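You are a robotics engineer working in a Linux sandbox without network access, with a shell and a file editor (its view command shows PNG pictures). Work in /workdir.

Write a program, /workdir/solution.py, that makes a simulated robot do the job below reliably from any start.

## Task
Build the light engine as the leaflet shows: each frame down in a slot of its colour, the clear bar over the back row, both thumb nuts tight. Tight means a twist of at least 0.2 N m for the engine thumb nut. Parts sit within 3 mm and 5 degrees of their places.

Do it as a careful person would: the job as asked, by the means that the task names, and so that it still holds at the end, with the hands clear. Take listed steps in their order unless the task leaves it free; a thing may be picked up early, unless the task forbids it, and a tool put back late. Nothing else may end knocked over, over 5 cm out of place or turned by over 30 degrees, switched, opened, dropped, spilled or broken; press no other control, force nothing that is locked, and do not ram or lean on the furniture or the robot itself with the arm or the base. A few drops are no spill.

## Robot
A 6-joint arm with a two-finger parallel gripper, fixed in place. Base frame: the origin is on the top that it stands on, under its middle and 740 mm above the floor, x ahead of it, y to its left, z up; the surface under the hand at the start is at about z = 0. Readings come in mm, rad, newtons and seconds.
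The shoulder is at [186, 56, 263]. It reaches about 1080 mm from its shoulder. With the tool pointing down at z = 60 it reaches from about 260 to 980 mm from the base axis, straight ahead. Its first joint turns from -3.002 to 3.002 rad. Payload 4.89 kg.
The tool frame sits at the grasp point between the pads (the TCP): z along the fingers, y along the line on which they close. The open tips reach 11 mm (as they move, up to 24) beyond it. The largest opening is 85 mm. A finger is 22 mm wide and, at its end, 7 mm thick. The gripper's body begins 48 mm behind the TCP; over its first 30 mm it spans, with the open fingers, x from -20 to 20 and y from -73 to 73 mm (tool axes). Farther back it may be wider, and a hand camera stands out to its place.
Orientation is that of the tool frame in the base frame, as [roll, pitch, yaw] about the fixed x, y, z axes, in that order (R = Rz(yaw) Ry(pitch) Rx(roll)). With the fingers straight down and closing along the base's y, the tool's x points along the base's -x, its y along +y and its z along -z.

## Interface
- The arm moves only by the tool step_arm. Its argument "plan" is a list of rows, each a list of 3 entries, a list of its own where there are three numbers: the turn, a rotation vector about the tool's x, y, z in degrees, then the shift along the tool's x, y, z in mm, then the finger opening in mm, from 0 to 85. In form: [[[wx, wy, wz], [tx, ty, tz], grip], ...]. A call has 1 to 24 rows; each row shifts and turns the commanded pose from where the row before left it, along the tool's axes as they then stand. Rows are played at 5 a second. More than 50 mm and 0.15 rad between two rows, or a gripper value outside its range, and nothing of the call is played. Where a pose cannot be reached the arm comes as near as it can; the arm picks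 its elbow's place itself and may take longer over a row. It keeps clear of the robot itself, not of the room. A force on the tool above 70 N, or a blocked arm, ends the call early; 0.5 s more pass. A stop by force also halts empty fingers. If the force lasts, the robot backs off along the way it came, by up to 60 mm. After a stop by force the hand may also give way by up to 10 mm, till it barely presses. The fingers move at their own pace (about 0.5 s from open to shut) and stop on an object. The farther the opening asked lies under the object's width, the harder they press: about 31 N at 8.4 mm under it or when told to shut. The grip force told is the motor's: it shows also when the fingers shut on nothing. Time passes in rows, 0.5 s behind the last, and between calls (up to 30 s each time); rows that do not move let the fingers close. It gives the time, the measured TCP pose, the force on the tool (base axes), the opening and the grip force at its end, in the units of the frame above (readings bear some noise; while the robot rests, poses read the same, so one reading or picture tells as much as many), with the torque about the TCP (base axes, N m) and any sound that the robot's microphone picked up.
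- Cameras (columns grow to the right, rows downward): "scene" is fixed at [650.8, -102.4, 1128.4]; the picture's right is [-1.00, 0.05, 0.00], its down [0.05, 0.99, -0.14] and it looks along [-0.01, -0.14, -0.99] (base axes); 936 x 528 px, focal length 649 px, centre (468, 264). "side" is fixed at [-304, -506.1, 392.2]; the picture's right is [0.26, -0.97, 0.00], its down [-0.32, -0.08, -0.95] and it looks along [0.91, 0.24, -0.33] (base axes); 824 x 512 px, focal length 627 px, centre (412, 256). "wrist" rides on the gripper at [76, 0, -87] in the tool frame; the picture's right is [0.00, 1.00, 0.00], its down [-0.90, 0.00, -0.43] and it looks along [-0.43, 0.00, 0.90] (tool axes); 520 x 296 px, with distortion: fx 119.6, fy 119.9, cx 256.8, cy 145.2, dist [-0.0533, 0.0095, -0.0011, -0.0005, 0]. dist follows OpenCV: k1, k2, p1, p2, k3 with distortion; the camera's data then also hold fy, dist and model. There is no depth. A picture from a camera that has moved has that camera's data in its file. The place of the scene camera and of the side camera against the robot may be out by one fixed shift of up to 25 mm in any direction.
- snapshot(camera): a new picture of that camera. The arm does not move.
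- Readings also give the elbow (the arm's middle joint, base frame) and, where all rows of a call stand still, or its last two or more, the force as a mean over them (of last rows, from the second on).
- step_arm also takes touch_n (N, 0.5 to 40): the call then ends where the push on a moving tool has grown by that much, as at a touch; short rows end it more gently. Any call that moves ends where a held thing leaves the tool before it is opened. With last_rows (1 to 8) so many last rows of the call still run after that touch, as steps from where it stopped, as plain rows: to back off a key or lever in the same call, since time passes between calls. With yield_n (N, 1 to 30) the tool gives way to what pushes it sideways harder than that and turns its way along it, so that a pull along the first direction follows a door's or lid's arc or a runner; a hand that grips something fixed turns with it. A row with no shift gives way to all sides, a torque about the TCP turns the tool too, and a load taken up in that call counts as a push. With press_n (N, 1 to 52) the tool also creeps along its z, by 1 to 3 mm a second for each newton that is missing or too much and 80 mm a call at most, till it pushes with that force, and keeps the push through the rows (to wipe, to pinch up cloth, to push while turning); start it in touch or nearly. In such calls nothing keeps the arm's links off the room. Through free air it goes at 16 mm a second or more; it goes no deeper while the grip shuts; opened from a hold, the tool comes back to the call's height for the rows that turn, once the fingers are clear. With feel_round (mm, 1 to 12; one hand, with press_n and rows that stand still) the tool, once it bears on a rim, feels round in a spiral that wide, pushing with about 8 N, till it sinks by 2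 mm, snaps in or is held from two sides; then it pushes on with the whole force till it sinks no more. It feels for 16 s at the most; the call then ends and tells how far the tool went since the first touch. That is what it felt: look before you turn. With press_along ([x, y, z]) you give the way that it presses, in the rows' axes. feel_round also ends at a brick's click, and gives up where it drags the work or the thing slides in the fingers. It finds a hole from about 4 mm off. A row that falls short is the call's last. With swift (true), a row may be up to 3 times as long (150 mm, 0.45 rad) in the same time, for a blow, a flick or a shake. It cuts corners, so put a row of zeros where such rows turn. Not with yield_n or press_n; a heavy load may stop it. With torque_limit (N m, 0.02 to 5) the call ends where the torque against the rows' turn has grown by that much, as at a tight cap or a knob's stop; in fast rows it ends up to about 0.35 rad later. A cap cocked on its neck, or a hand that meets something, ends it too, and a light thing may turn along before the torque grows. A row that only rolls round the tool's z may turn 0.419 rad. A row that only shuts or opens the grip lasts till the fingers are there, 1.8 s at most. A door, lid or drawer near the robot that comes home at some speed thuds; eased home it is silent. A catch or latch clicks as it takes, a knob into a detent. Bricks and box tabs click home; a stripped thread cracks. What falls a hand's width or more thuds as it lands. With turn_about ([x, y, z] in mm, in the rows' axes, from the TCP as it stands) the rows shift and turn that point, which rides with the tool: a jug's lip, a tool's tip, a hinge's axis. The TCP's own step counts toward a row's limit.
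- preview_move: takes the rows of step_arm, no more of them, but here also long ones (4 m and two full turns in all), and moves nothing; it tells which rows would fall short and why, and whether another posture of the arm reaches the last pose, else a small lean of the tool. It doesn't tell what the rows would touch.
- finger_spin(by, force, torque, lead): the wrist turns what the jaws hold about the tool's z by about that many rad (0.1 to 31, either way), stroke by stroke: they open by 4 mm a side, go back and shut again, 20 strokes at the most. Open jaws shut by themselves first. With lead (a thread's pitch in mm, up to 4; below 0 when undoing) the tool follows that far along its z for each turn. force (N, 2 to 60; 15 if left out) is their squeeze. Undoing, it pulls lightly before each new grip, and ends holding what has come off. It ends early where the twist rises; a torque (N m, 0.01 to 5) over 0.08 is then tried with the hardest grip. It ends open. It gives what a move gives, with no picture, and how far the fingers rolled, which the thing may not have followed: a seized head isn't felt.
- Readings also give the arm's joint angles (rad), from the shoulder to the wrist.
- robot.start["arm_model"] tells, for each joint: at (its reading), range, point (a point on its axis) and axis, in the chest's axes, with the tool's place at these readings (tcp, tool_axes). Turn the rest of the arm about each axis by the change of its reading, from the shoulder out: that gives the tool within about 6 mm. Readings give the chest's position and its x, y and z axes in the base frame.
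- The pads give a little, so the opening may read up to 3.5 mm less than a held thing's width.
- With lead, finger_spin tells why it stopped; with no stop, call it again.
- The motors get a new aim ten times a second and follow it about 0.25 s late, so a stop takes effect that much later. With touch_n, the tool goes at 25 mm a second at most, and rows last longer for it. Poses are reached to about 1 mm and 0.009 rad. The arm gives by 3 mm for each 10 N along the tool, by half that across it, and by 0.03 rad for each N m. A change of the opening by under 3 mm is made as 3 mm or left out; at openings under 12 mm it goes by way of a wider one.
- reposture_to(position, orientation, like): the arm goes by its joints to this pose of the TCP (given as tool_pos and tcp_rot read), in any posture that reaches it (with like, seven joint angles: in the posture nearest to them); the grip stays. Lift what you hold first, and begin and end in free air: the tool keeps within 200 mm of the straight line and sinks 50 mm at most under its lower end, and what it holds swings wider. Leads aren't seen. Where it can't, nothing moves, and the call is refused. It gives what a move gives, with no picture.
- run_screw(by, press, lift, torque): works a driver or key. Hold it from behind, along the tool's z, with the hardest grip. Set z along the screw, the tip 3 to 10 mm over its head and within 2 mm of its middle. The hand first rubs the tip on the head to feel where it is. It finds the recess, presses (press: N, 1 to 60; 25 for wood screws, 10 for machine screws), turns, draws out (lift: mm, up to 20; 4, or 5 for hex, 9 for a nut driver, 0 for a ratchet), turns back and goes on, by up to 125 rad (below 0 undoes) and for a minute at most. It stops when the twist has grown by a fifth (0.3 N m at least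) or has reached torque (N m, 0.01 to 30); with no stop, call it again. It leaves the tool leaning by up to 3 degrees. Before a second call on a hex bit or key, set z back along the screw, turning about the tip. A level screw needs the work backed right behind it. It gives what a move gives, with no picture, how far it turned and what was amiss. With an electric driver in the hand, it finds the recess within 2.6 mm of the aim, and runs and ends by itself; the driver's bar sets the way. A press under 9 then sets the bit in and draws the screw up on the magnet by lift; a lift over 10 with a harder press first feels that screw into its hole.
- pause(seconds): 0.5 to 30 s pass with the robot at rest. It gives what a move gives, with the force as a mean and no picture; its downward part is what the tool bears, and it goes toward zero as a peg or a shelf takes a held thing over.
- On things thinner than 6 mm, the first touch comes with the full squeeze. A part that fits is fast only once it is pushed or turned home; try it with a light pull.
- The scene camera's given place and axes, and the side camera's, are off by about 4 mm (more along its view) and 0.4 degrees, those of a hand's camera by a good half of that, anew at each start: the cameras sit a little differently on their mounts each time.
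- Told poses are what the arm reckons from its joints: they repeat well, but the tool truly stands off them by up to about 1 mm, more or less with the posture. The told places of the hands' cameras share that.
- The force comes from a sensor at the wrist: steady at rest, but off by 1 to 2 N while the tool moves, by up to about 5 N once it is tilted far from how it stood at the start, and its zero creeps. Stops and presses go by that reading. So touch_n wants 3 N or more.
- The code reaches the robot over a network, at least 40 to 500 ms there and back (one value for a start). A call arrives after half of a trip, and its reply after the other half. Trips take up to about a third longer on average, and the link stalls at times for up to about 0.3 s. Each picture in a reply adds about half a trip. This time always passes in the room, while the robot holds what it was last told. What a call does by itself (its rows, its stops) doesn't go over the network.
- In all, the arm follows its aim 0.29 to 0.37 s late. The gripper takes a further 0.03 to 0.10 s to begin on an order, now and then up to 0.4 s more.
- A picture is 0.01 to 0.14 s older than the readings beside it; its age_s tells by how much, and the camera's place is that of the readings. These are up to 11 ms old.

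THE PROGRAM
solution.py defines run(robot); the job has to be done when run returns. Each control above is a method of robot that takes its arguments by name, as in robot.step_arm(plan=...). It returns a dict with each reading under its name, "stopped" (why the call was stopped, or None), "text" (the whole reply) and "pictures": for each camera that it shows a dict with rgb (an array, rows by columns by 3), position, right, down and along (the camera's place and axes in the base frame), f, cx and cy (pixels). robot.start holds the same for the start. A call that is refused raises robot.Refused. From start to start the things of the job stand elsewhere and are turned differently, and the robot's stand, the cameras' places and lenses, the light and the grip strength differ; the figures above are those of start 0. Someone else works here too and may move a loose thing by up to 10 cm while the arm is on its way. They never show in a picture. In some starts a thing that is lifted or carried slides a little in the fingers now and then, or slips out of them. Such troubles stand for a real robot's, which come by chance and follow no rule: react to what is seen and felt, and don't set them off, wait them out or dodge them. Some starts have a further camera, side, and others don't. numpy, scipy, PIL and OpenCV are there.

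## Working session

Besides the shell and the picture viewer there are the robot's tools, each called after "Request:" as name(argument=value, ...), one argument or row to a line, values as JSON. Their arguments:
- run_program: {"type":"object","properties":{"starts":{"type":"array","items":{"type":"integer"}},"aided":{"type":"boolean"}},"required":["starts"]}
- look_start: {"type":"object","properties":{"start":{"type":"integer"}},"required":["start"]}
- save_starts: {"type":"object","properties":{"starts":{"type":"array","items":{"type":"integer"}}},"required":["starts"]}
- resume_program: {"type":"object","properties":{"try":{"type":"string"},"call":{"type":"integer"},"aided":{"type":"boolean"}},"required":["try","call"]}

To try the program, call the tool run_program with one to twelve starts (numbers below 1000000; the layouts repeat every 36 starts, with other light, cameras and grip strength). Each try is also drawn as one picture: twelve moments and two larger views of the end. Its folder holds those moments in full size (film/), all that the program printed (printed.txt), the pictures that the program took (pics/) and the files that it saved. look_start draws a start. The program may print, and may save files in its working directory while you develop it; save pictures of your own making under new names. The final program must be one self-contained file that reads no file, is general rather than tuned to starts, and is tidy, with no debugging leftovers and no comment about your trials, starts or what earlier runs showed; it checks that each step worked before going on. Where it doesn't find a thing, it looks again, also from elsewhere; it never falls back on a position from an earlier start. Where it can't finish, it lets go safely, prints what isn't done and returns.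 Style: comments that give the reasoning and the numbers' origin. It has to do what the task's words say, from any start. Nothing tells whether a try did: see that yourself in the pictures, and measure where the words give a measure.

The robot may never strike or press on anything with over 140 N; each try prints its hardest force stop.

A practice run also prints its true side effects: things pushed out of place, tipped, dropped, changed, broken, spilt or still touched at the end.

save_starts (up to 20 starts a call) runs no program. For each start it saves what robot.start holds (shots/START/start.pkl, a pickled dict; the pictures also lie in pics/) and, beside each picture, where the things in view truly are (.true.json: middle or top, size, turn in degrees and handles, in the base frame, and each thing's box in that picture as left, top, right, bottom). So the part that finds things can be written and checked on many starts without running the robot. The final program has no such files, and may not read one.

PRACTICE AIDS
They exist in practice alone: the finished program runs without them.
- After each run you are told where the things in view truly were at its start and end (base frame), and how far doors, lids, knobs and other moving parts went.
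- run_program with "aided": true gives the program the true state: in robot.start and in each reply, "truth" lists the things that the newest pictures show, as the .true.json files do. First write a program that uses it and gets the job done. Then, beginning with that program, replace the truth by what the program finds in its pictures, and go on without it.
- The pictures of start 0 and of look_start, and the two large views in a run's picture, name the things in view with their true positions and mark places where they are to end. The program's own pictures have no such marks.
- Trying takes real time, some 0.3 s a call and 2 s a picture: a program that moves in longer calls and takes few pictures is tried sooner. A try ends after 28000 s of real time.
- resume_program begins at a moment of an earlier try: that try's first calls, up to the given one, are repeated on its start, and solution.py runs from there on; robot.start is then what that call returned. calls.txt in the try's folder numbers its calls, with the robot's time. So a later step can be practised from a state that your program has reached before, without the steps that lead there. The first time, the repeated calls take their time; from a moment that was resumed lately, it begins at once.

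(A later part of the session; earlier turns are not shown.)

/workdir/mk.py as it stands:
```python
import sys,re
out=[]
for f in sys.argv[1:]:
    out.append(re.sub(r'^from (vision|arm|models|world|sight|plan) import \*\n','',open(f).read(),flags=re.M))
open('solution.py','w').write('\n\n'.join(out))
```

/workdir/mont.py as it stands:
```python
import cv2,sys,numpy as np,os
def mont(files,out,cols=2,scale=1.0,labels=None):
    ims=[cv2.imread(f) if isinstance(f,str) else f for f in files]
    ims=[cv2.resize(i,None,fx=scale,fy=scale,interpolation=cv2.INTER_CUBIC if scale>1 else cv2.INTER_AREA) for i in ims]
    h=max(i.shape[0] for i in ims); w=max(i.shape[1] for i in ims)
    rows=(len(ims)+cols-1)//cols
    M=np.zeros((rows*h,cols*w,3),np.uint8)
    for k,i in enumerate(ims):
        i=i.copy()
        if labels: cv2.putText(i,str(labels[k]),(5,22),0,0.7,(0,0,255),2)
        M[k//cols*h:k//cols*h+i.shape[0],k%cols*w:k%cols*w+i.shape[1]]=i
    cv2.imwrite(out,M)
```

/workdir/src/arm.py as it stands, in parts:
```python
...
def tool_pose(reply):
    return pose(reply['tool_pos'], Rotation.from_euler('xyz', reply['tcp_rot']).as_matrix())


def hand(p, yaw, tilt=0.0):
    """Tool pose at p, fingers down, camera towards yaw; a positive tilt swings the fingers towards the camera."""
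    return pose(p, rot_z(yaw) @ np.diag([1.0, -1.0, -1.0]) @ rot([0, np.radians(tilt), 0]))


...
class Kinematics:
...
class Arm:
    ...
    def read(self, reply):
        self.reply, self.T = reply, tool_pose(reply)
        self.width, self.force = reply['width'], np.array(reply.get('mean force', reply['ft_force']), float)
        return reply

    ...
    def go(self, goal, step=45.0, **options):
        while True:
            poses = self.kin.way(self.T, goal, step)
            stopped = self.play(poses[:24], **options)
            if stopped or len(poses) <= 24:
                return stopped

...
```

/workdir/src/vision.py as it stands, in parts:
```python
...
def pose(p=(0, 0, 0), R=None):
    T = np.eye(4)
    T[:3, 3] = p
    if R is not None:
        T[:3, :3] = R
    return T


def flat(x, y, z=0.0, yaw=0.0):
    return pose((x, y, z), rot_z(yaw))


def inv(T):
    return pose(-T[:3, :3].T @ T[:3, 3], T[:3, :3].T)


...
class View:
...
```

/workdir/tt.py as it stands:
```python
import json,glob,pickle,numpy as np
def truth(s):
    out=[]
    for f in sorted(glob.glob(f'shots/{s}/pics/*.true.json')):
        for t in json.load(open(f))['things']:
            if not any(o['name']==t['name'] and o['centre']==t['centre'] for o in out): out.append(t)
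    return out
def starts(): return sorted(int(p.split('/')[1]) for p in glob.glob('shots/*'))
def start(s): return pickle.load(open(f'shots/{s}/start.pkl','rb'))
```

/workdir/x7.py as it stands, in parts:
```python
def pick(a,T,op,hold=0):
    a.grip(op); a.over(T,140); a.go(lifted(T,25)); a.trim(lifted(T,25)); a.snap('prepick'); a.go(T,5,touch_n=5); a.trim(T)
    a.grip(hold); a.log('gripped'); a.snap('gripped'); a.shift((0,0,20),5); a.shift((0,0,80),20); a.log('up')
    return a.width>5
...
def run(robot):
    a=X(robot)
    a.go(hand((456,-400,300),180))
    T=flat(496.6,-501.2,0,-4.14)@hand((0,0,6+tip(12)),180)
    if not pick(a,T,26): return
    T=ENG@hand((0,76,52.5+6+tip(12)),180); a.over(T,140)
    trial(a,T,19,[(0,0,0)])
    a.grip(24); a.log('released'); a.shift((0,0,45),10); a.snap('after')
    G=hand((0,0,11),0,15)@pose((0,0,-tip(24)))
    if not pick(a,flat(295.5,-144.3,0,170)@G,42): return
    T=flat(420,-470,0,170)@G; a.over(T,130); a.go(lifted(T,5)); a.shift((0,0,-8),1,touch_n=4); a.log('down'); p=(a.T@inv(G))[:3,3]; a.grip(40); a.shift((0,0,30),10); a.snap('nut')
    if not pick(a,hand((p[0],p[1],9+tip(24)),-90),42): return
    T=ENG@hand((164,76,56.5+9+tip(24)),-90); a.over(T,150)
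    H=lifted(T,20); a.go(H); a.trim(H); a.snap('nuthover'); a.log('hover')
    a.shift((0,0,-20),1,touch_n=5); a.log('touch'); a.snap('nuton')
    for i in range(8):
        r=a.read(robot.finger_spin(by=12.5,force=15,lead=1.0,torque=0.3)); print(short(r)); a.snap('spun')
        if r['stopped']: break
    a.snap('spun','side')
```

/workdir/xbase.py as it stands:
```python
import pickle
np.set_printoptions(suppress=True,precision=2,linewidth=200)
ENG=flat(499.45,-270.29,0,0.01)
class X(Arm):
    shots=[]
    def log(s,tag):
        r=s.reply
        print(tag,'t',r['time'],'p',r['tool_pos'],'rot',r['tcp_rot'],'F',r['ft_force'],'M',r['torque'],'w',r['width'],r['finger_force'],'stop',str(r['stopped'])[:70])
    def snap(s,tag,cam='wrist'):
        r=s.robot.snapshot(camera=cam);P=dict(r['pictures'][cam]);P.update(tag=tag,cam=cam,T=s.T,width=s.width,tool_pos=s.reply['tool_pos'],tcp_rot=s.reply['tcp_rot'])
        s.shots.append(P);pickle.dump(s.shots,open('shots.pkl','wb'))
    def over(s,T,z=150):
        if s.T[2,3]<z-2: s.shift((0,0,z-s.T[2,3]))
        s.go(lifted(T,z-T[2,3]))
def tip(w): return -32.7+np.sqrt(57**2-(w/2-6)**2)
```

```bash
cd /workdir && python3 - <<'EOF'
from tt import *
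A=truth(12)
print([(t['name'],t['centre']) for t in A])
s=open('x7.py').read()
ref=[t['centre'][:2] for t in A]
s=s.replace("    a.go(hand((456,-400,300),180))","""    global ENG
    ref=np.array(%r); tr=robot.start['truth']; tr=tr['things'] if isinstance(tr,dict) else tr
    d=np.array([np.array(t['centre'][:2])-ref[np.argmin(np.linalg.norm(ref-t['centre'][:2],axis=1))] for t in tr]); print(d.T); d=d.mean(0); D=pose((d[0],d[1],0)); ENG=D@ENG
    a.go(hand((456,-400,300),180))"""%ref).replace("T=flat(496.6","T=D@flat(496.6").replace("pick(a,flat(295.5","pick(a,D@flat(295.5")
open('x9.py','w').write(s)
EOF
python3 mk.py src/vision.py src/arm.py xbase.py x9.py
```

```text
[('relay lens', [247.0, -410.0, 26.0]), ('red picture panel', [235.0, -376.0, 31.0]), ('fold mirror', [223.0, -342.0, 26.0]), ('purple dichroic mirror', [211.0, -308.0, 26.0]), ('fold mirror', [199.0, -274.0, 26.0]), ('relay lens', [187.0, -240.0, 26.0]), ('green picture panel', [175.0, -206.0, 31.0]), ('lens array', [749.0, -402.0, 26.0]), ('fold mirror', [748.0, -366.0, 26.0]), ('blue picture panel', [748.0, -330.0, 31.0]), ('polarising plate', [747.0, -294.0, 26.0]), ('yellow dichroic mirror', [746.0, -258.0, 26.0]), ('lens array', [745.0, -222.0, 26.0]), ('condenser lens', [744.0, -186.0, 26.0]), ('combining prism', [146.0, -485.0, 17.0]), ('flanged zoom lens', [902.0, -254.0, 24.0])]
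```

Request:
run_program(
  starts=[48],
  aided=true,
)

```text
start 48: the program ran to its end; ended at 222 s after 60 calls; force stops 0; side effects: none; picture: runs/017_start48/film.png
truly, at the start (base frame, mm): relay lens middle [247.0, -410.0, 26.0], turned 20.0 degrees; red picture panel middle [235.0, -376.0, 31.0], turned 20.0 degrees; fold mirror middle [223.0, -342.0, 26.0], turned 20.0 degrees; purple dichroic mirror middle [211.0, -308.0, 26.0], turned 20.0 degrees; fold mirror middle [199.0, -274.0, 26.0], turned 20.0 degrees; relay lens middle [187.0, -240.0, 26.0], turned 20.0 degrees; green picture panel middle [175.0, -206.0, 31.0], turned 20.0 degrees; lens array middle [749.0, -402.0, 26.0], turned 1.0 degrees; fold mirror middle [748.0, -366.0, 26.0], turned 1.0 degrees; blue picture panel middle [748.0, -330.0, 31.0], turned 1.0 degrees; polarising plate middle [747.0, -294.0, 26.0], turned 1.0 degrees; yellow dichroic mirror middle [746.0, -258.0, 26.0], turned 1.0 degrees; lens array middle [745.0, -222.0, 26.0], turned 1.0 degrees; condenser lens middle [744.0, -186.0, 26.0], turned 1.0 degrees; combining prism middle [146.0, -485.0, 17.0], turned 37.0 degrees; flanged zoom lens middle [902.0, -253.0, 24.0], turned 91.0 degrees
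truly, at the end (base frame, mm): relay lens middle [247.0, -410.0, 26.0], turned 20.0 degrees; red picture panel middle [235.0, -376.0, 31.0], turned 20.0 degrees; fold mirror middle [223.0, -342.0, 26.0], turned 20.0 degrees; purple dichroic mirror middle [211.0, -308.0, 26.0], turned 20.0 degrees; fold mirror middle [199.0, -274.0, 26.0], turned 20.0 degrees; relay lens middle [187.0, -240.0, 26.0], turned 20.0 degrees; green picture panel middle [175.0, -206.0, 31.0], turned 20.0 degrees; lens array middle [749.0, -402.0, 26.0], turned 1.0 degrees; fold mirror middle [748.0, -366.0, 26.0], turned 1.0 degrees; blue picture panel middle [748.0, -330.0, 31.0], turned 1.0 degrees; polarising plate middle [747.0, -294.0, 26.0], turned 1.0 degrees; yellow dichroic mirror middle [746.0, -258.0, 26.0], turned 1.0 degrees; lens array middle [745.0, -222.0, 26.0], turned 1.0 degrees; condenser lens middle [744.0, -186.0, 26.0], turned 1.0 degrees; combining prism middle [146.0, -485.0, 17.0], turned 37.0 degrees; flanged zoom lens middle [902.0, -253.0, 24.0], turned 91.0 degrees
time': 222.1, 'tool_pos': [664.4, -194.4, 90.2], 'tcp_rot': [-3.124, -0.023, 1.557], 'ft_force': [-0.3, -1.0, -0.6], 'mean force': [-0.28, -0.99, -0.55], 'torque': [0.14, -0.07, -0.01], 'width': 36.4, 'finger_force': 0.0, 'fingers rolled': 0.157, 'strokes': 2, 'truth': [{'name': 'relay lens', 'centre': [247.0, -410.0, 26.0], 'size': [36.0, 6.0, 40.0], 'yaw': 20.0, 'tilt': 0, 'foot_top_z': [6.0, 46.0]}, {'name': 'red picture panel', 'centre': [235.0, -376.0, 31.0], 'size': [36.0, 6.0, 50.0], 'yaw': 20.0, 'tilt': 0, 'foot_top_z': [6.0, 56.0]}, {'name': 'fold mirror', 'centre': [223.0, -342.0, 26.0], 'size': [36.0, 6.0, 40.0], 'yaw': 20.0, 'tilt': 0, 'foot_top_z': [6.0, 46.0]}, {'name': 'purple dichroic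 mirror', 'centre': [211.0, -308.0, 26.0], 'size': [36.0, 6.0, 40.0], 'yaw': 20.0, 'tilt': 0, 'foot_top_z': [6.0, 46.0]}, {'name': 'fold mirror', 'centre': [199.0, -274.0, 26.0], 'size': [36.0, 6.0, 40.0], 'yaw': 20.0, 'tilt': 0, 'foot_top_z': [6.0, 46.0]}, {'name': 'relay lens', 'centre': [187.0, -240.0, 26.0], 'size': [36.0, 6.0, 40.0], 'yaw': 20.0, 'tilt': 0, 'foot_top_z': [6.0, 46.0]}, {'name': 'green picture panel', 'centre': [175.0, -206.0, 31.0], 'size': [36.0, 6.0, 50.0], 'yaw': 20.0, 'tilt': 0, 'foot_top_z': [6.0, 56.0]}, {'name': 'lens array', 'centre': [749.0, -402.0, 26.0], 'size': [36.0, 6.0, 40.0], 'yaw': 1.0, 'tilt': 0, 'foot_top_z': [6.0, 46.0]}, {'name': 'fold mirror', 'centre': [748.0, -366.0, 26.0], 'size': [36.0, 6.0, 40.0], 'yaw': 1.0, 'tilt': 0, 'foot_top_z': [6.0, 46.0]}, {'name': 'blue picture panel', 'centre': [748.0, -330.0, 31.0], 'size': [36.0, 6.0, 50.0], 'yaw': 1.0, 'tilt': 0, 'foot_top_z': [6.0, 56.0]}, {'name': 'polarising plate', 'centre': [747.0, -294.0, 26.0], 'size': [36.0, 6.0, 40.0], 'yaw': 1.0, 'tilt': 0, 'foot_top_z': [6.0, 46.0]}, {'name': 'yellow dichroic mirror', 'centre': [746.0, -258.0, 26.0], 'size': [36.0, 6.0, 40.0], 'yaw': 1.0, 'tilt': 0, 'foot_top_z': [6.0, 46.0]}, {'name': 'lens array', 'centre': [745.0, -222.0, 26.0], 'size': [36.0, 6.0, 40.0], 'yaw': 1.0, 'tilt': 0, 'foot_top_z': [6.0, 46.0]}, {'name': 'condenser lens', 'centre': [744.0, -186.0, 26.0], 'size': [36.0, 6.0, 40.0], 'yaw': 1.0, 'tilt': 0, 'foot_top_z': [6.0, 46.0]}, {'name': 'combining prism', 'centre': [146.0, -485.0, 17.0], 'size': [30.0, 30.0, 34.0], 'yaw': 37.0, 'tilt': 0, 'foot_top_z': [0.0, 34.0]}, {'name': 'flanged zoom lens', 'centre': [902.0, -253.0, 24.0], 'size': [52.0, 62.0, 48.0], 'yaw': 91.0, 'tilt': 0, 'foot_top_z': [0.0, 48.0]}]}
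```

```bash
cd /workdir && sed -e "s/, 'truth'.*//" runs/017_start48/printed.txt | cut -c1-420; python3 -c "
import pickle,cv2,numpy as np
S=pickle.load(open('runs/017_start48/shots.pkl','rb'))
print([(s['tag'],s['cam']) for s in S])
ims=[cv2.resize(s['rgb'][60:260,130:390,::-1],None,fx=2,fy=2,interpolation=cv2.INTER_CUBIC) for s in S if s['cam']=='wrist'][3:]
while len(ims)%3: ims.append(ims[0]*0)
cv2.imwrite('v/a.png',np.vstack([np.hstack(ims[i:i+3]) for i in range(0,len(ims),3)]))
"
```

```text
[[0. 0. 0. 0. 0. 0. 0. 0. 0. 0. 0. 0. 0. 0. 0. 0.]
 [0. 0. 0. 0. 0. 0. 0. 0. 0. 0. 0. 0. 0. 0. 0. 1.]]
gripped t 12.1 p [496.5, -500.9, 29.7] rot [-3.14, -0.003, 3.065] F [-1.0, 0.1, 0.1] M [-0.01, -0.19, 0.01] w 13.9 35.0 stop None
up t 15.5 p [495.8, -500.4, 130.3] rot [-3.14, -0.007, 3.065] F [-0.5, -0.4, -1.6] M [0.05, -0.08, 0.0] w 13.9 34.6 stop None
(0, 0, 0) err [0.04 0.13] [ 0.26 -0.06 -0.08] | [-0.4 -0.1  0.4] [-0.1  0.6  0.3] 
released t 25.1 p [499.8, -194.3, 82.4] rot [-3.138, -0.002, -3.14] F [0.0, 0.3, -0.5] M [-0.04, -0.02, 0.02] w 24.0 0.1 stop None
gripped t 35.0 p [301.3, -145.3, 34.1] rot [-3.141, -0.265, 2.971] F [-1.0, -0.7, 0.0] M [0.09, -0.14, -0.05] w 26.0 34.8 stop None
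up t 38.4 p [301.2, -145.1, 134.7] rot [-3.14, -0.265, 2.971] F [-0.4, -1.0, -0.9] M [0.12, -0.08, -0.06] w 26.0 35.2 stop None
down t 44.5 p [426.1, -470.7, 33.9] rot [3.141, -0.257, 2.962] F [-0.7, -0.5, 0.5] M [0.1, -0.13, -0.03] w 26.0 34.8 stop stopped in row 9: the force on the tool changed by as much as was aske
gripped t 56.9 p [420.0, -469.0, 33.0] rot [-3.14, -0.004, -1.571] F [-0.5, -0.4, -0.1] M [0.02, -0.07, 0.01] w 25.7 34.5 stop None
up t 60.3 p [420.0, -469.5, 133.2] rot [-3.14, -0.002, -1.571] F [-0.1, -0.1, -1.1] M [0.02, -0.02, 0.0] w 25.7 34.4 stop None
hover t 65.4 p [663.1, -194.1, 109.3] rot [3.14, 0.0, -1.571] F [-0.3, -0.1, -0.8] M [0.02, -0.06, 0.0] w 25.7 34.6 stop None
touch t 69.4 p [663.9, -194.1, 95.7] rot [-3.136, -0.001, -1.571] F [3.7, -1.1, 0.2] M [0.02, -0.05, -0.01] w 24.0 34.9 stop stopped in row 17: the force on the tool changed by as much as was ask
{'stopped': None, 'time': 110.8, 'tool_pos': [664.2, -194.1, 94.0], 'tcp_rot': [-3.138, -0.012, 1.648], 'ft_force': [-0.8, -0.2, -0.7], 'mean force': [-0.47, -0.33, -0.51], 'torque': [0.03, -0.13, 0.01], 'width': 36.4, 'finger_force': 0.1, 'fingers rolled': 12.497, 'strokes': 5
{'stopped': None, 'time': 160.7, 'tool_pos': [664.3, -194.2, 92.0], 'tcp_rot': [-3.13, -0.021, 1.712], 'ft_force': [0.0, -0.3, -0.1], 'mean force': [-0.03, -0.61, -0.27], 'torque': [0.04, -0.02, 0.0], 'width': 36.4, 'finger_force': 0.0, 'fingers rolled': 12.497, 'strokes': 6
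{'stopped': None, 'time': 209.9, 'tool_pos': [664.5, -194.4, 90.1], 'tcp_rot': [-3.126, -0.03, 1.777], 'ft_force': [-0.2, -0.1, -0.2], 'mean force': [-0.4, -0.27, -0.39], 'torque': [0.0, -0.05, 0.0], 'width': 36.4, 'finger_force': 0.1, 'fingers rolled': 12.497, 'strokes': 6
{'stopped': 'the twist at the wrist rose to the torque asked for', 'time': 222.1, 'tool_pos': [664.4, -194.4, 90.2], 'tcp_rot': [-3.124, -0.023, 1.557], 'ft_force': [-0.3, -1.0, -0.6], 'mean force': [-0.28, -0.99, -0.55], 'torque': [0.14, -0.07, -0.01], 'width': 36.4, 'finger_force': 0.0, 'fingers rolled': 0.157, 'strokes': 2
[('prepick', 'wrist'), ('gripped', 'wrist'), ('hover (0, 0, 0)', 'wrist'), ('after', 'wrist'), ('prepick', 'wrist'), ('gripped', 'wrist'), ('nut', 'wrist'), ('prepick', 'wrist'), ('gripped', 'wrist'), ('nuthover', 'wrist'), ('nuton', 'wrist'), ('spun', 'wrist'), ('spun', 'wrist'), ('spun', 'wrist'), ('spun', 'wrist'), ('spun', 'side')]
```

View /workdir/v/a.png

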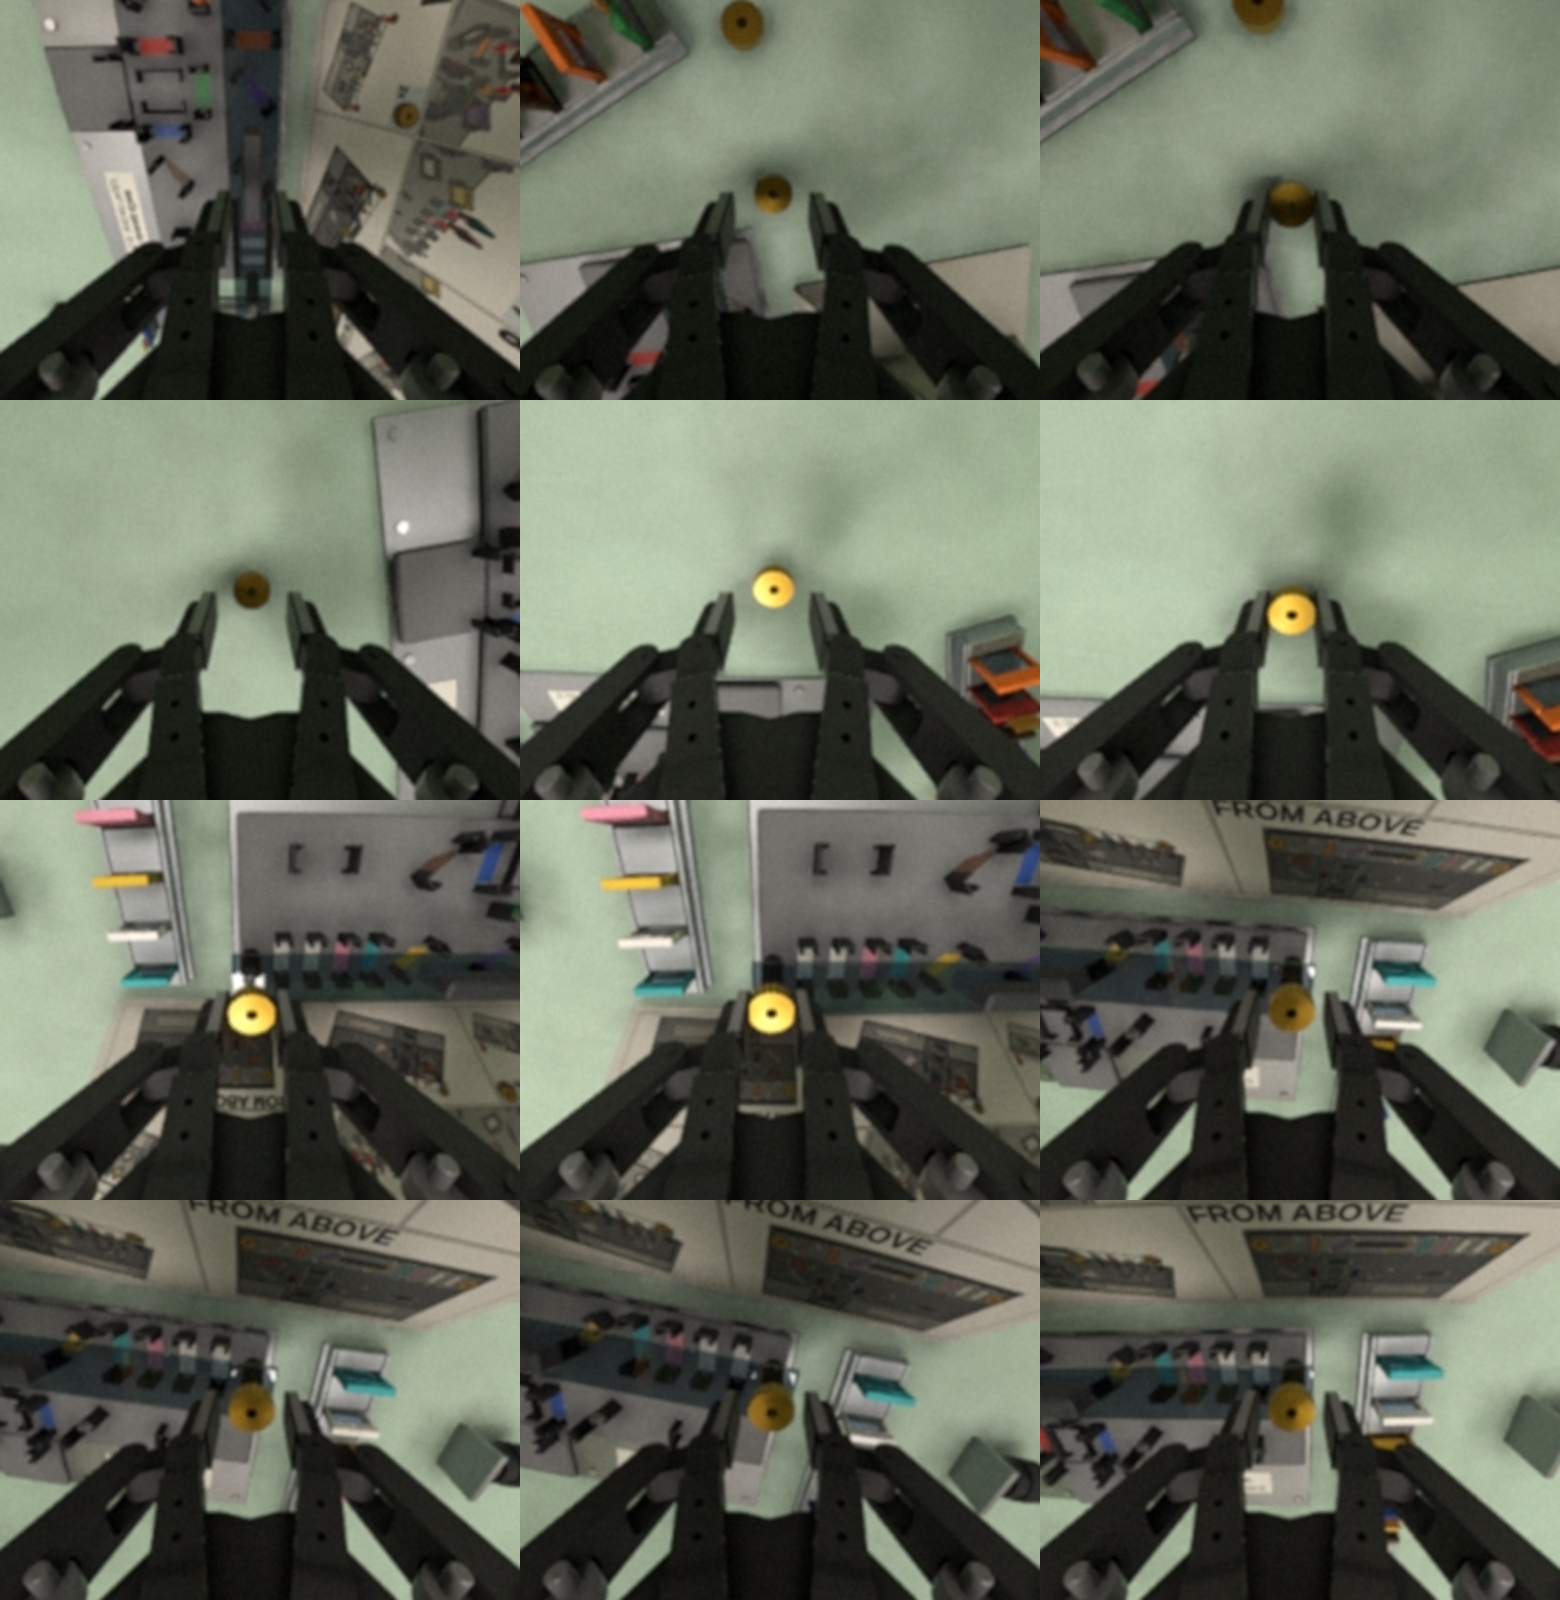

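```bash
cd /workdir && python3 -c "
from mont import mont
mont([f'shots/{s}/pics/000_scene.png' for s in (0,1,2,3,5,6,7,8,9,10,11,13)],'v/a.png',3,0.7,labels=(0,1,2,3,5,6,7,8,9,10,11,13))
"; cat mk.py shapefit.py
```

```text
import sys,re
out=[]
for f in sys.argv[1:]:
    out.append(re.sub(r'^from (vision|arm|models|world|sight|plan) import \*\n','',open(f).read(),flags=re.M))
open('solution.py','w').write('\n\n'.join(out))
from model0 import *
import multiprocessing as mp
cv2.setNumThreads(1)
def pred_with(M,bodies):
    lab,dep,faces,_=render(M.view,bodies,M.window,M.fine)
    idx={f:i for i,f in enumerate(M.faces)}
    mapi=np.array([idx.get(f,idx.get((f[0],f[1],2),0)) for f in faces]); lab=mapi[lab]
    h,w=M.weight.shape
    ch=lab!=M.label
    a,b,cell=M.label[ch],lab[ch],M.cell[ch]
    jump=M.colours[b]-M.colours[a]
    for k,sh in M.shade.items(): jump+=((b==k)*1.0-(a==k))[:,None]*sh.reshape(-1,3)[cell]
    d=np.stack([np.bincount(cell,jump[:,c],h*w) for c in range(3)],1).reshape(h,w,3).astype(np.float32)/M.fine**2
    return blur(d,M.sigma)
def view_system(args):
    v,T,build,p,keys,sharp,soft,win=args
    S=build(p); win=win or v.window(T,S,5)
    M=Match(v,[(T,S)],win,3,soft,sharp)
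    cols=[]
    for k in keys:
        q=dict(p);q[k]+=0.6;r=dict(p);r[k]-=0.6
        cols.append(((pred_with(M,[(T,build(q))])-pred_with(M,[(T,build(r))]))/1.2).ravel())
    J=np.c_[np.array(cols).T,M.slopes().transpose(0,1,3,2).reshape(-1,6)].astype(float)
    Jw=J*np.repeat(M.weight.ravel(),3)[:,None]/900
    return Jw.T@J,Jw.T@M.miss.ravel(),float(np.sqrt((M.miss**2*M.weight[...,None]).mean()))
def shapefit(views,build,p,keys,iters,priors=None,soft=0.5):
    # views: list of dict(v,T,sharp,prior(6) or None)
    n=len(keys)
    for it in range(iters):
        with mp.Pool(2) as pool: R=pool.map(view_system,[(w['v'],w['T'],build,p,keys,w['sharp'],soft,w.get('win')) for w in views],1)
        N=n+6*len(views);H=np.zeros((N,N));g=np.zeros(N)
        for i,(h,gg,e) in enumerate(R):
            ix=np.r_[np.arange(n),n+6*i+np.arange(6)];H[np.ix_(ix,ix)]+=h;g[ix]+=gg
            H[ix[n:],ix[n:]]+=views[i].get('damp',[1e-3]*3+[1e3]*3)
        H[np.arange(n),np.arange(n)]+=0.3
        d=np.linalg.solve(H,g)
        for k,x in zip(keys,d): p[k]=round(p[k]+float(np.clip(x,-1.5,1.5)),2)
        for i,w in enumerate(views): w['v'].T=nudged(w['v'].T,d[n+6*i:n+6*i+6])
        print(it,np.round(np.mean([r[2] for r in R]),2),np.abs(d[:n]).max().round(2),flush=True)
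    print(p)
    return p
```

View /workdir/v/a.png

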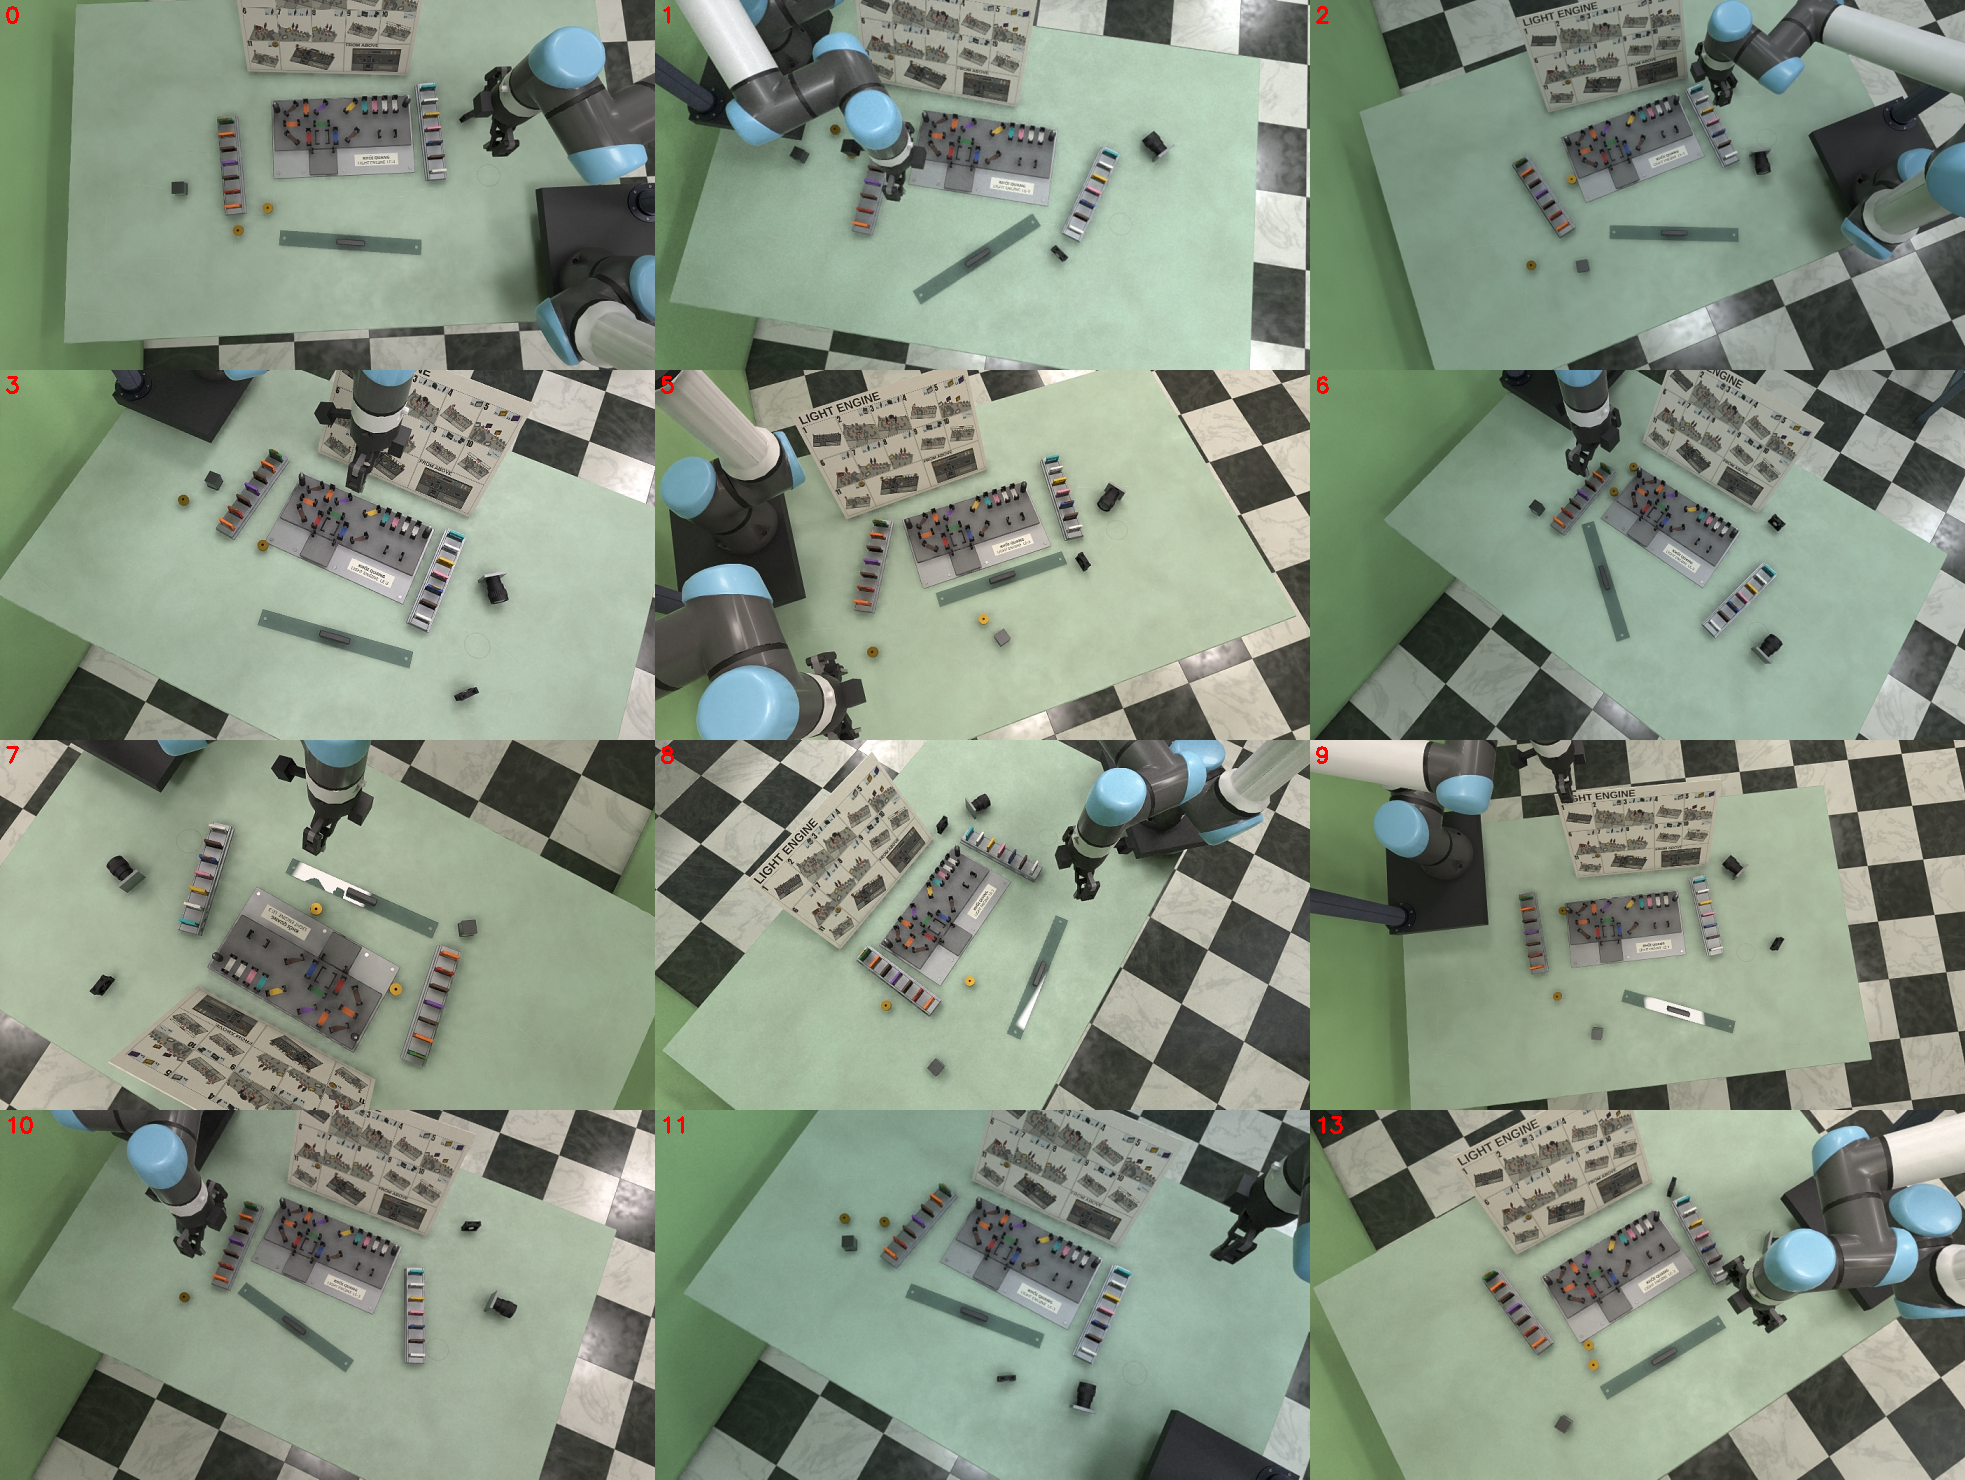

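```bash
cd /workdir && cat leaf.py | head -60; python3 -c "
from tt import *
s=start(12); print(s.keys()); import pprint; pprint.pprint(s['arm_model'],width=200)
import pickle
S=pickle.load(open('runs/017_start48/shots.pkl','rb')); print({k:v for k,v in S[0].items() if k!='rgb'})
"; grep -n -i "reach\|short" runs/008_start12/printed.txt | cut -c1-260 | head
```

```text
import cv2,numpy as np,glob
ref=cv2.imread('shots/20/pics/000_scene.png')
src=np.float32([[296,0],[575,-6],[563,163],[329,177]])
W,H=1800,1260
Hm=cv2.getPerspectiveTransform(src,np.float32([[0,0],[W,0],[W,H],[0,H]]))
R=cv2.warpPerspective(ref,Hm,(W,H),flags=cv2.INTER_CUBIC)
sift=cv2.SIFT_create()
for it in range(2):
    Rs=cv2.resize(R,None,fx=1/3,fy=1/3,interpolation=cv2.INTER_AREA)
    g0=cv2.cvtColor(Rs,6)
    k0,d0=sift.detectAndCompute(g0,None)
    acc=np.zeros((H,W,3));ws=np.zeros((H,W,1));n=0
    for f in sorted(glob.glob('shots/*/pics/000_s*.png')):
        im=cv2.imread(f); im2=cv2.resize(im,None,fx=2,fy=2,interpolation=cv2.INTER_CUBIC)
        k,d=sift.detectAndCompute(cv2.cvtColor(im2,6),None)
        m=[a for a,b in cv2.BFMatcher().knnMatch(d0,d,k=2) if a.distance<0.75*b.distance]
        if len(m)<25: continue
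        Hh,inl=cv2.findHomography(np.float32([k0[a.queryIdx].pt for a in m]),np.float32([k[a.trainIdx].pt for a in m]),cv2.RANSAC,2)
        if inl is None or inl.sum()<25: continue
        w=cv2.warpPerspective(im2,Hh,g0.shape[::-1],flags=cv2.INTER_CUBIC|cv2.WARP_INVERSE_MAP)
        ok=cv2.warpPerspective(np.ones(im2.shape[:2],np.uint8),Hh,g0.shape[::-1],flags=cv2.WARP_INVERSE_MAP)
        ok=cv2.erode(ok,np.ones((7,7)))
        try:
            cc,D=cv2.findTransformECC(g0,cv2.cvtColor(w,6),np.eye(3,dtype=np.float32),cv2.MOTION_HOMOGRAPHY,(3,50,1e-5),ok,1)
        except: continue
        if cc<0.8: continue
        S=np.array([[1/3,0,-1/3],[0,1/3,-1/3],[0,0,1]])
        T=Hh@D@S
        w=cv2.warpPerspective(im2,T,(W,H),flags=cv2.INTER_LANCZOS4|cv2.WARP_INVERSE_MAP).astype(float)
        ok=cv2.resize(ok,(W,H))[...,None].astype(float)
        w*= (R*ok).sum((0,1))/(w*ok).sum((0,1))
        dif=cv2.GaussianBlur(np.abs(cv2.GaussianBlur(w,(0,0),8)-cv2.GaussianBlur(R.astype(float),(0,0),8)).mean(2),(0,0),10)[...,None]
        wt=ok*np.exp(-(dif/15)**2)*cv2.Laplacian(cv2.cvtColor(w.astype(np.float32),6),cv2.CV_32F,ksize=7).std()**2+1e-9
        acc+=w*wt;ws+=wt;n+=1
    R=np.clip(acc/ws,0,255).astype(np.uint8);print(n)
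Rf=R.astype(float); Rf=Rf+1.5*(Rf-cv2.GaussianBlur(Rf,(0,0),4))
cv2.imwrite('v/leaf.png',np.clip(Rf*1.25,0,255).astype(np.uint8))
dict_keys(['stopped', 'text', 'time', 'tool_pos', 'tcp_rot', 'ft_force', 'torque', 'width', 'finger_force', 'joint angles', 'elbow', 'chest position', 'chest axes', 'pictures', 'arm_model'])
{'at': [-0.27018, -0.26005, 0.0, 2.03977, 1.78006, 1.57097, -0.27262],
 'axis': [[0.0, 0.0, 1.0], [0.267, 0.9637, 0.0], [0.0, 0.0, 0.0], [0.267, 0.9637, 0.0], [-0.267, -0.9637, 0.0], [-0.9637, 0.267, -0.0003], [0.0003, -0.0002, -1.0]],
 'point': [[60.0, 0.0, 0.0], [96.8, 133.0, 0.0], [96.8, 133.0, 0.0], [-43.4, 35.9, 410.7], [326.1, -66.5, 329.4], [360.0, 55.9, 329.4], [456.4, 29.2, 229.4]],
 'range': [[-2.96706, 2.96706], [-1.65806, 1.95477], [0.0, 0.0], [0.03491, 2.86234], [-1.15192, 4.76475], [-2.96706, 2.96706], [-3.05433, 3.05433]],
 'slides': [False, False, False, False, False, False, False],
 'tcp': [456.5, 29.2, 87.4],
 'tool_axes': [[-1.0, -0.0024, -0.0003], [-0.0024, 1.0, -0.0002], [0.0003, -0.0002, -1.0]]}
{'position': array([ 421.2, -495.9,  142.6]), 'right': array([7.73e-02, 9.97e-01, 4.00e-04]), 'down': array([ 0.8995, -0.07  ,  0.4313]), 'along': array([ 0.4301, -0.0331, -0.9023]), 'f': 119.6, 'cx': 256.8, 'cy': 145.2, 'fy': 119.9, 'dist': array([-0.0533,  0.0095, -0.0011, -0.0005,  0.    ]), 'model': 'radial', 'age_s': 0.043, 'tag': 'prepick', 'cam': 'wrist', 'T': array([[-9.97066222e-01,  7.65208668e-02,  1.87226630e-03,
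         4.96900000e+02],
       [ 7.65176349e-02,  9.97066708e-01, -1.74101888e-03,
        -5.01600000e+02],
       [-1.99999867e-03, -1.59264973e-03, -9.99996732e-01,
         5.54000000e+01],
       [ 0.00000000e+00,  0.00000000e+00,  0.00000000e+00,
         1.00000000e+00]]), 'width': 26.4, 'tool_pos': [496.9, -501.6, 55.4], 'tcp_rot': [-3.14, 0.002, 3.065]}
```

```bash
cd /workdir && python3 - <<'EOF'
from tt import *
import sys; sys.path.insert(0,'src')
from arm import *
np.set_printoptions(suppress=True,precision=2,linewidth=200)
for s in starts()[::3]:
    S=start(s); P=S['pictures']['wrist']; C=inv(tool_pose(S))@View(P).T
    k=Kinematics(S)
    print(s,C[:3,3],C[:3,2],P['f'],P['rgb'].shape,S['pictures']['scene']['f'],S['pictures']['scene']['rgb'].shape,k.base,k.range[:,1],round(k.hand,1),np.array(S['tool_pos']))
EOF
python3 -c "
import pickle
E=pickle.load(open('/workdir/eng_scene.pkl','rb')); print(type(E), str(E)[:400])"
```

```text
0 [ 76.     0.18 -87.2 ] [-0.43  0.    0.9 ] 119.6 (296, 520, 3) 649.1 (528, 936, 3) [ 60.   0. 263.] [2.97 1.95 2.86 4.76 2.97 3.05] 242.0 [ 348.2 -315.   336.4]
3 [ 75.7   -0.17 -87.3 ] [-0.43 -0.    0.9 ] 119.6 (296, 520, 3) 650.4 (528, 936, 3) [ 59.   0. 263.] [2.97 1.95 2.86 4.76 2.97 3.05] 242.1 [ 561.8 -257.2  330.9]
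7 [ 76.1    0.21 -87.6 ] [-0.43  0.    0.9 ] 119.6 (296, 520, 3) 720.1 (528, 936, 3) [ 60.   0. 263.] [2.97 1.95 2.86 4.76 2.97 3.05] 242.1 [ 550.  -179.9  316.9]
10 [ 75.7    0.79 -87.5 ] [-0.43  0.    0.9 ] 119.6 (296, 520, 3) 610.6 (528, 936, 3) [ 60.   0. 263.] [2.97 1.95 2.86 4.76 2.97 3.05] 242.1 [ 357.6 -411.8  290.9]
13 [ 75.2  -0.1 -87.7] [-0.43 -0.    0.9 ] 119.6 (296, 520, 3) 589.2 (528, 936, 3) [ 60.   0. 263.] [2.97 1.95 2.86 4.76 2.97 3.05] 242.0 [447.6 -43.2 273.4]
16 [ 76.     0.02 -87.6 ] [-0.43  0.    0.9 ] 119.6 (296, 520, 3) 616.0 (528, 936, 3) [ 60.   0. 263.] [2.97 1.95 2.86 4.76 2.97 3.05] 242.0 [ 205.7 -396.3  359.8]
19 [ 75.4   0.6 -87.5] [-0.43 -0.    0.9 ] 119.6 (296, 520, 3) 549.3 (528, 936, 3) [ 60.   0. 263.] [2.97 1.95 2.86 4.76 2.97 3.05] 242.0 [ 129.4 -427.5  325.7]
22 [ 75.7    0.09 -87.6 ] [-0.43 -0.    0.9 ] 119.6 (296, 520, 3) 649.3 (528, 936, 3) [ 59.   0. 263.] [2.97 1.95 2.86 4.76 2.97 3.05] 242.0 [573.3 -96.7 355.5]
25 [ 75.4   -0.02 -87.5 ] [-0.43  0.    0.9 ] 119.6 (296, 520, 3) 499.9 (528, 936, 3) [ 60.   0. 263.] [2.97 1.95 2.86 4.76 2.97 3.05] 242.1 [587.7 -81.6 284. ]
28 [ 75.87   0.32 -87.15] [-0.43 -0.    0.9 ] 119.6 (296, 520, 3) 620.6 (528, 936, 3) [ 59.   0. 263.] [2.97 1.95 2.86 4.76 2.97 3.05] 242.1 [ 515.  -223.7  373.7]
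31 [ 75.93   0.08 -87.45] [-0.43 -0.    0.9 ] 119.6 (296, 520, 3) 725.3 (528, 936, 3) [ 60.   0. 263.] [2.97 1.95 2.86 4.76 2.97 3.05] 242.0 [ 318.8 -356.5  303.2]
34 [ 76.     0.16 -87.6 ] [-0.43  0.    0.9 ] 119.6 (296, 520, 3) 554.4 (528, 936, 3) [ 59.   0. 263.] [2.97 1.95 2.86 4.76 2.97 3.05] 242.1 [526.1  43.5 271.8]
37 [ 75.5   0.1 -87.3] [-0.43  0.    0.9 ] 119.6 (296, 520, 3) 522.2 (528, 936, 3) [ 60.   0. 263.] [2.97 1.95 2.86 4.76 2.97 3.05] 242.1 [ 380.7 -352.5  366.7]
<class 'dict'> {0: (array([[-9.99999331e-01, -1.15633970e-03,  0.00000000e+00,
         5.98159302e+02],
       [ 1.15633970e-03, -9.99999331e-01,  0.00000000e+00,
        -3.83600926e+02],
       [ 0.00000000e+00,  0.00000000e+00,  1.00000000e+00,
        -1.25399612e+01],
       [ 0.00000000e+00,  0.00000000e+00,  0.00000000e+00,
         1.00000000e+00]]), array([[-9.98481782e-01,  5.09786028e-02, -2.08641457
```

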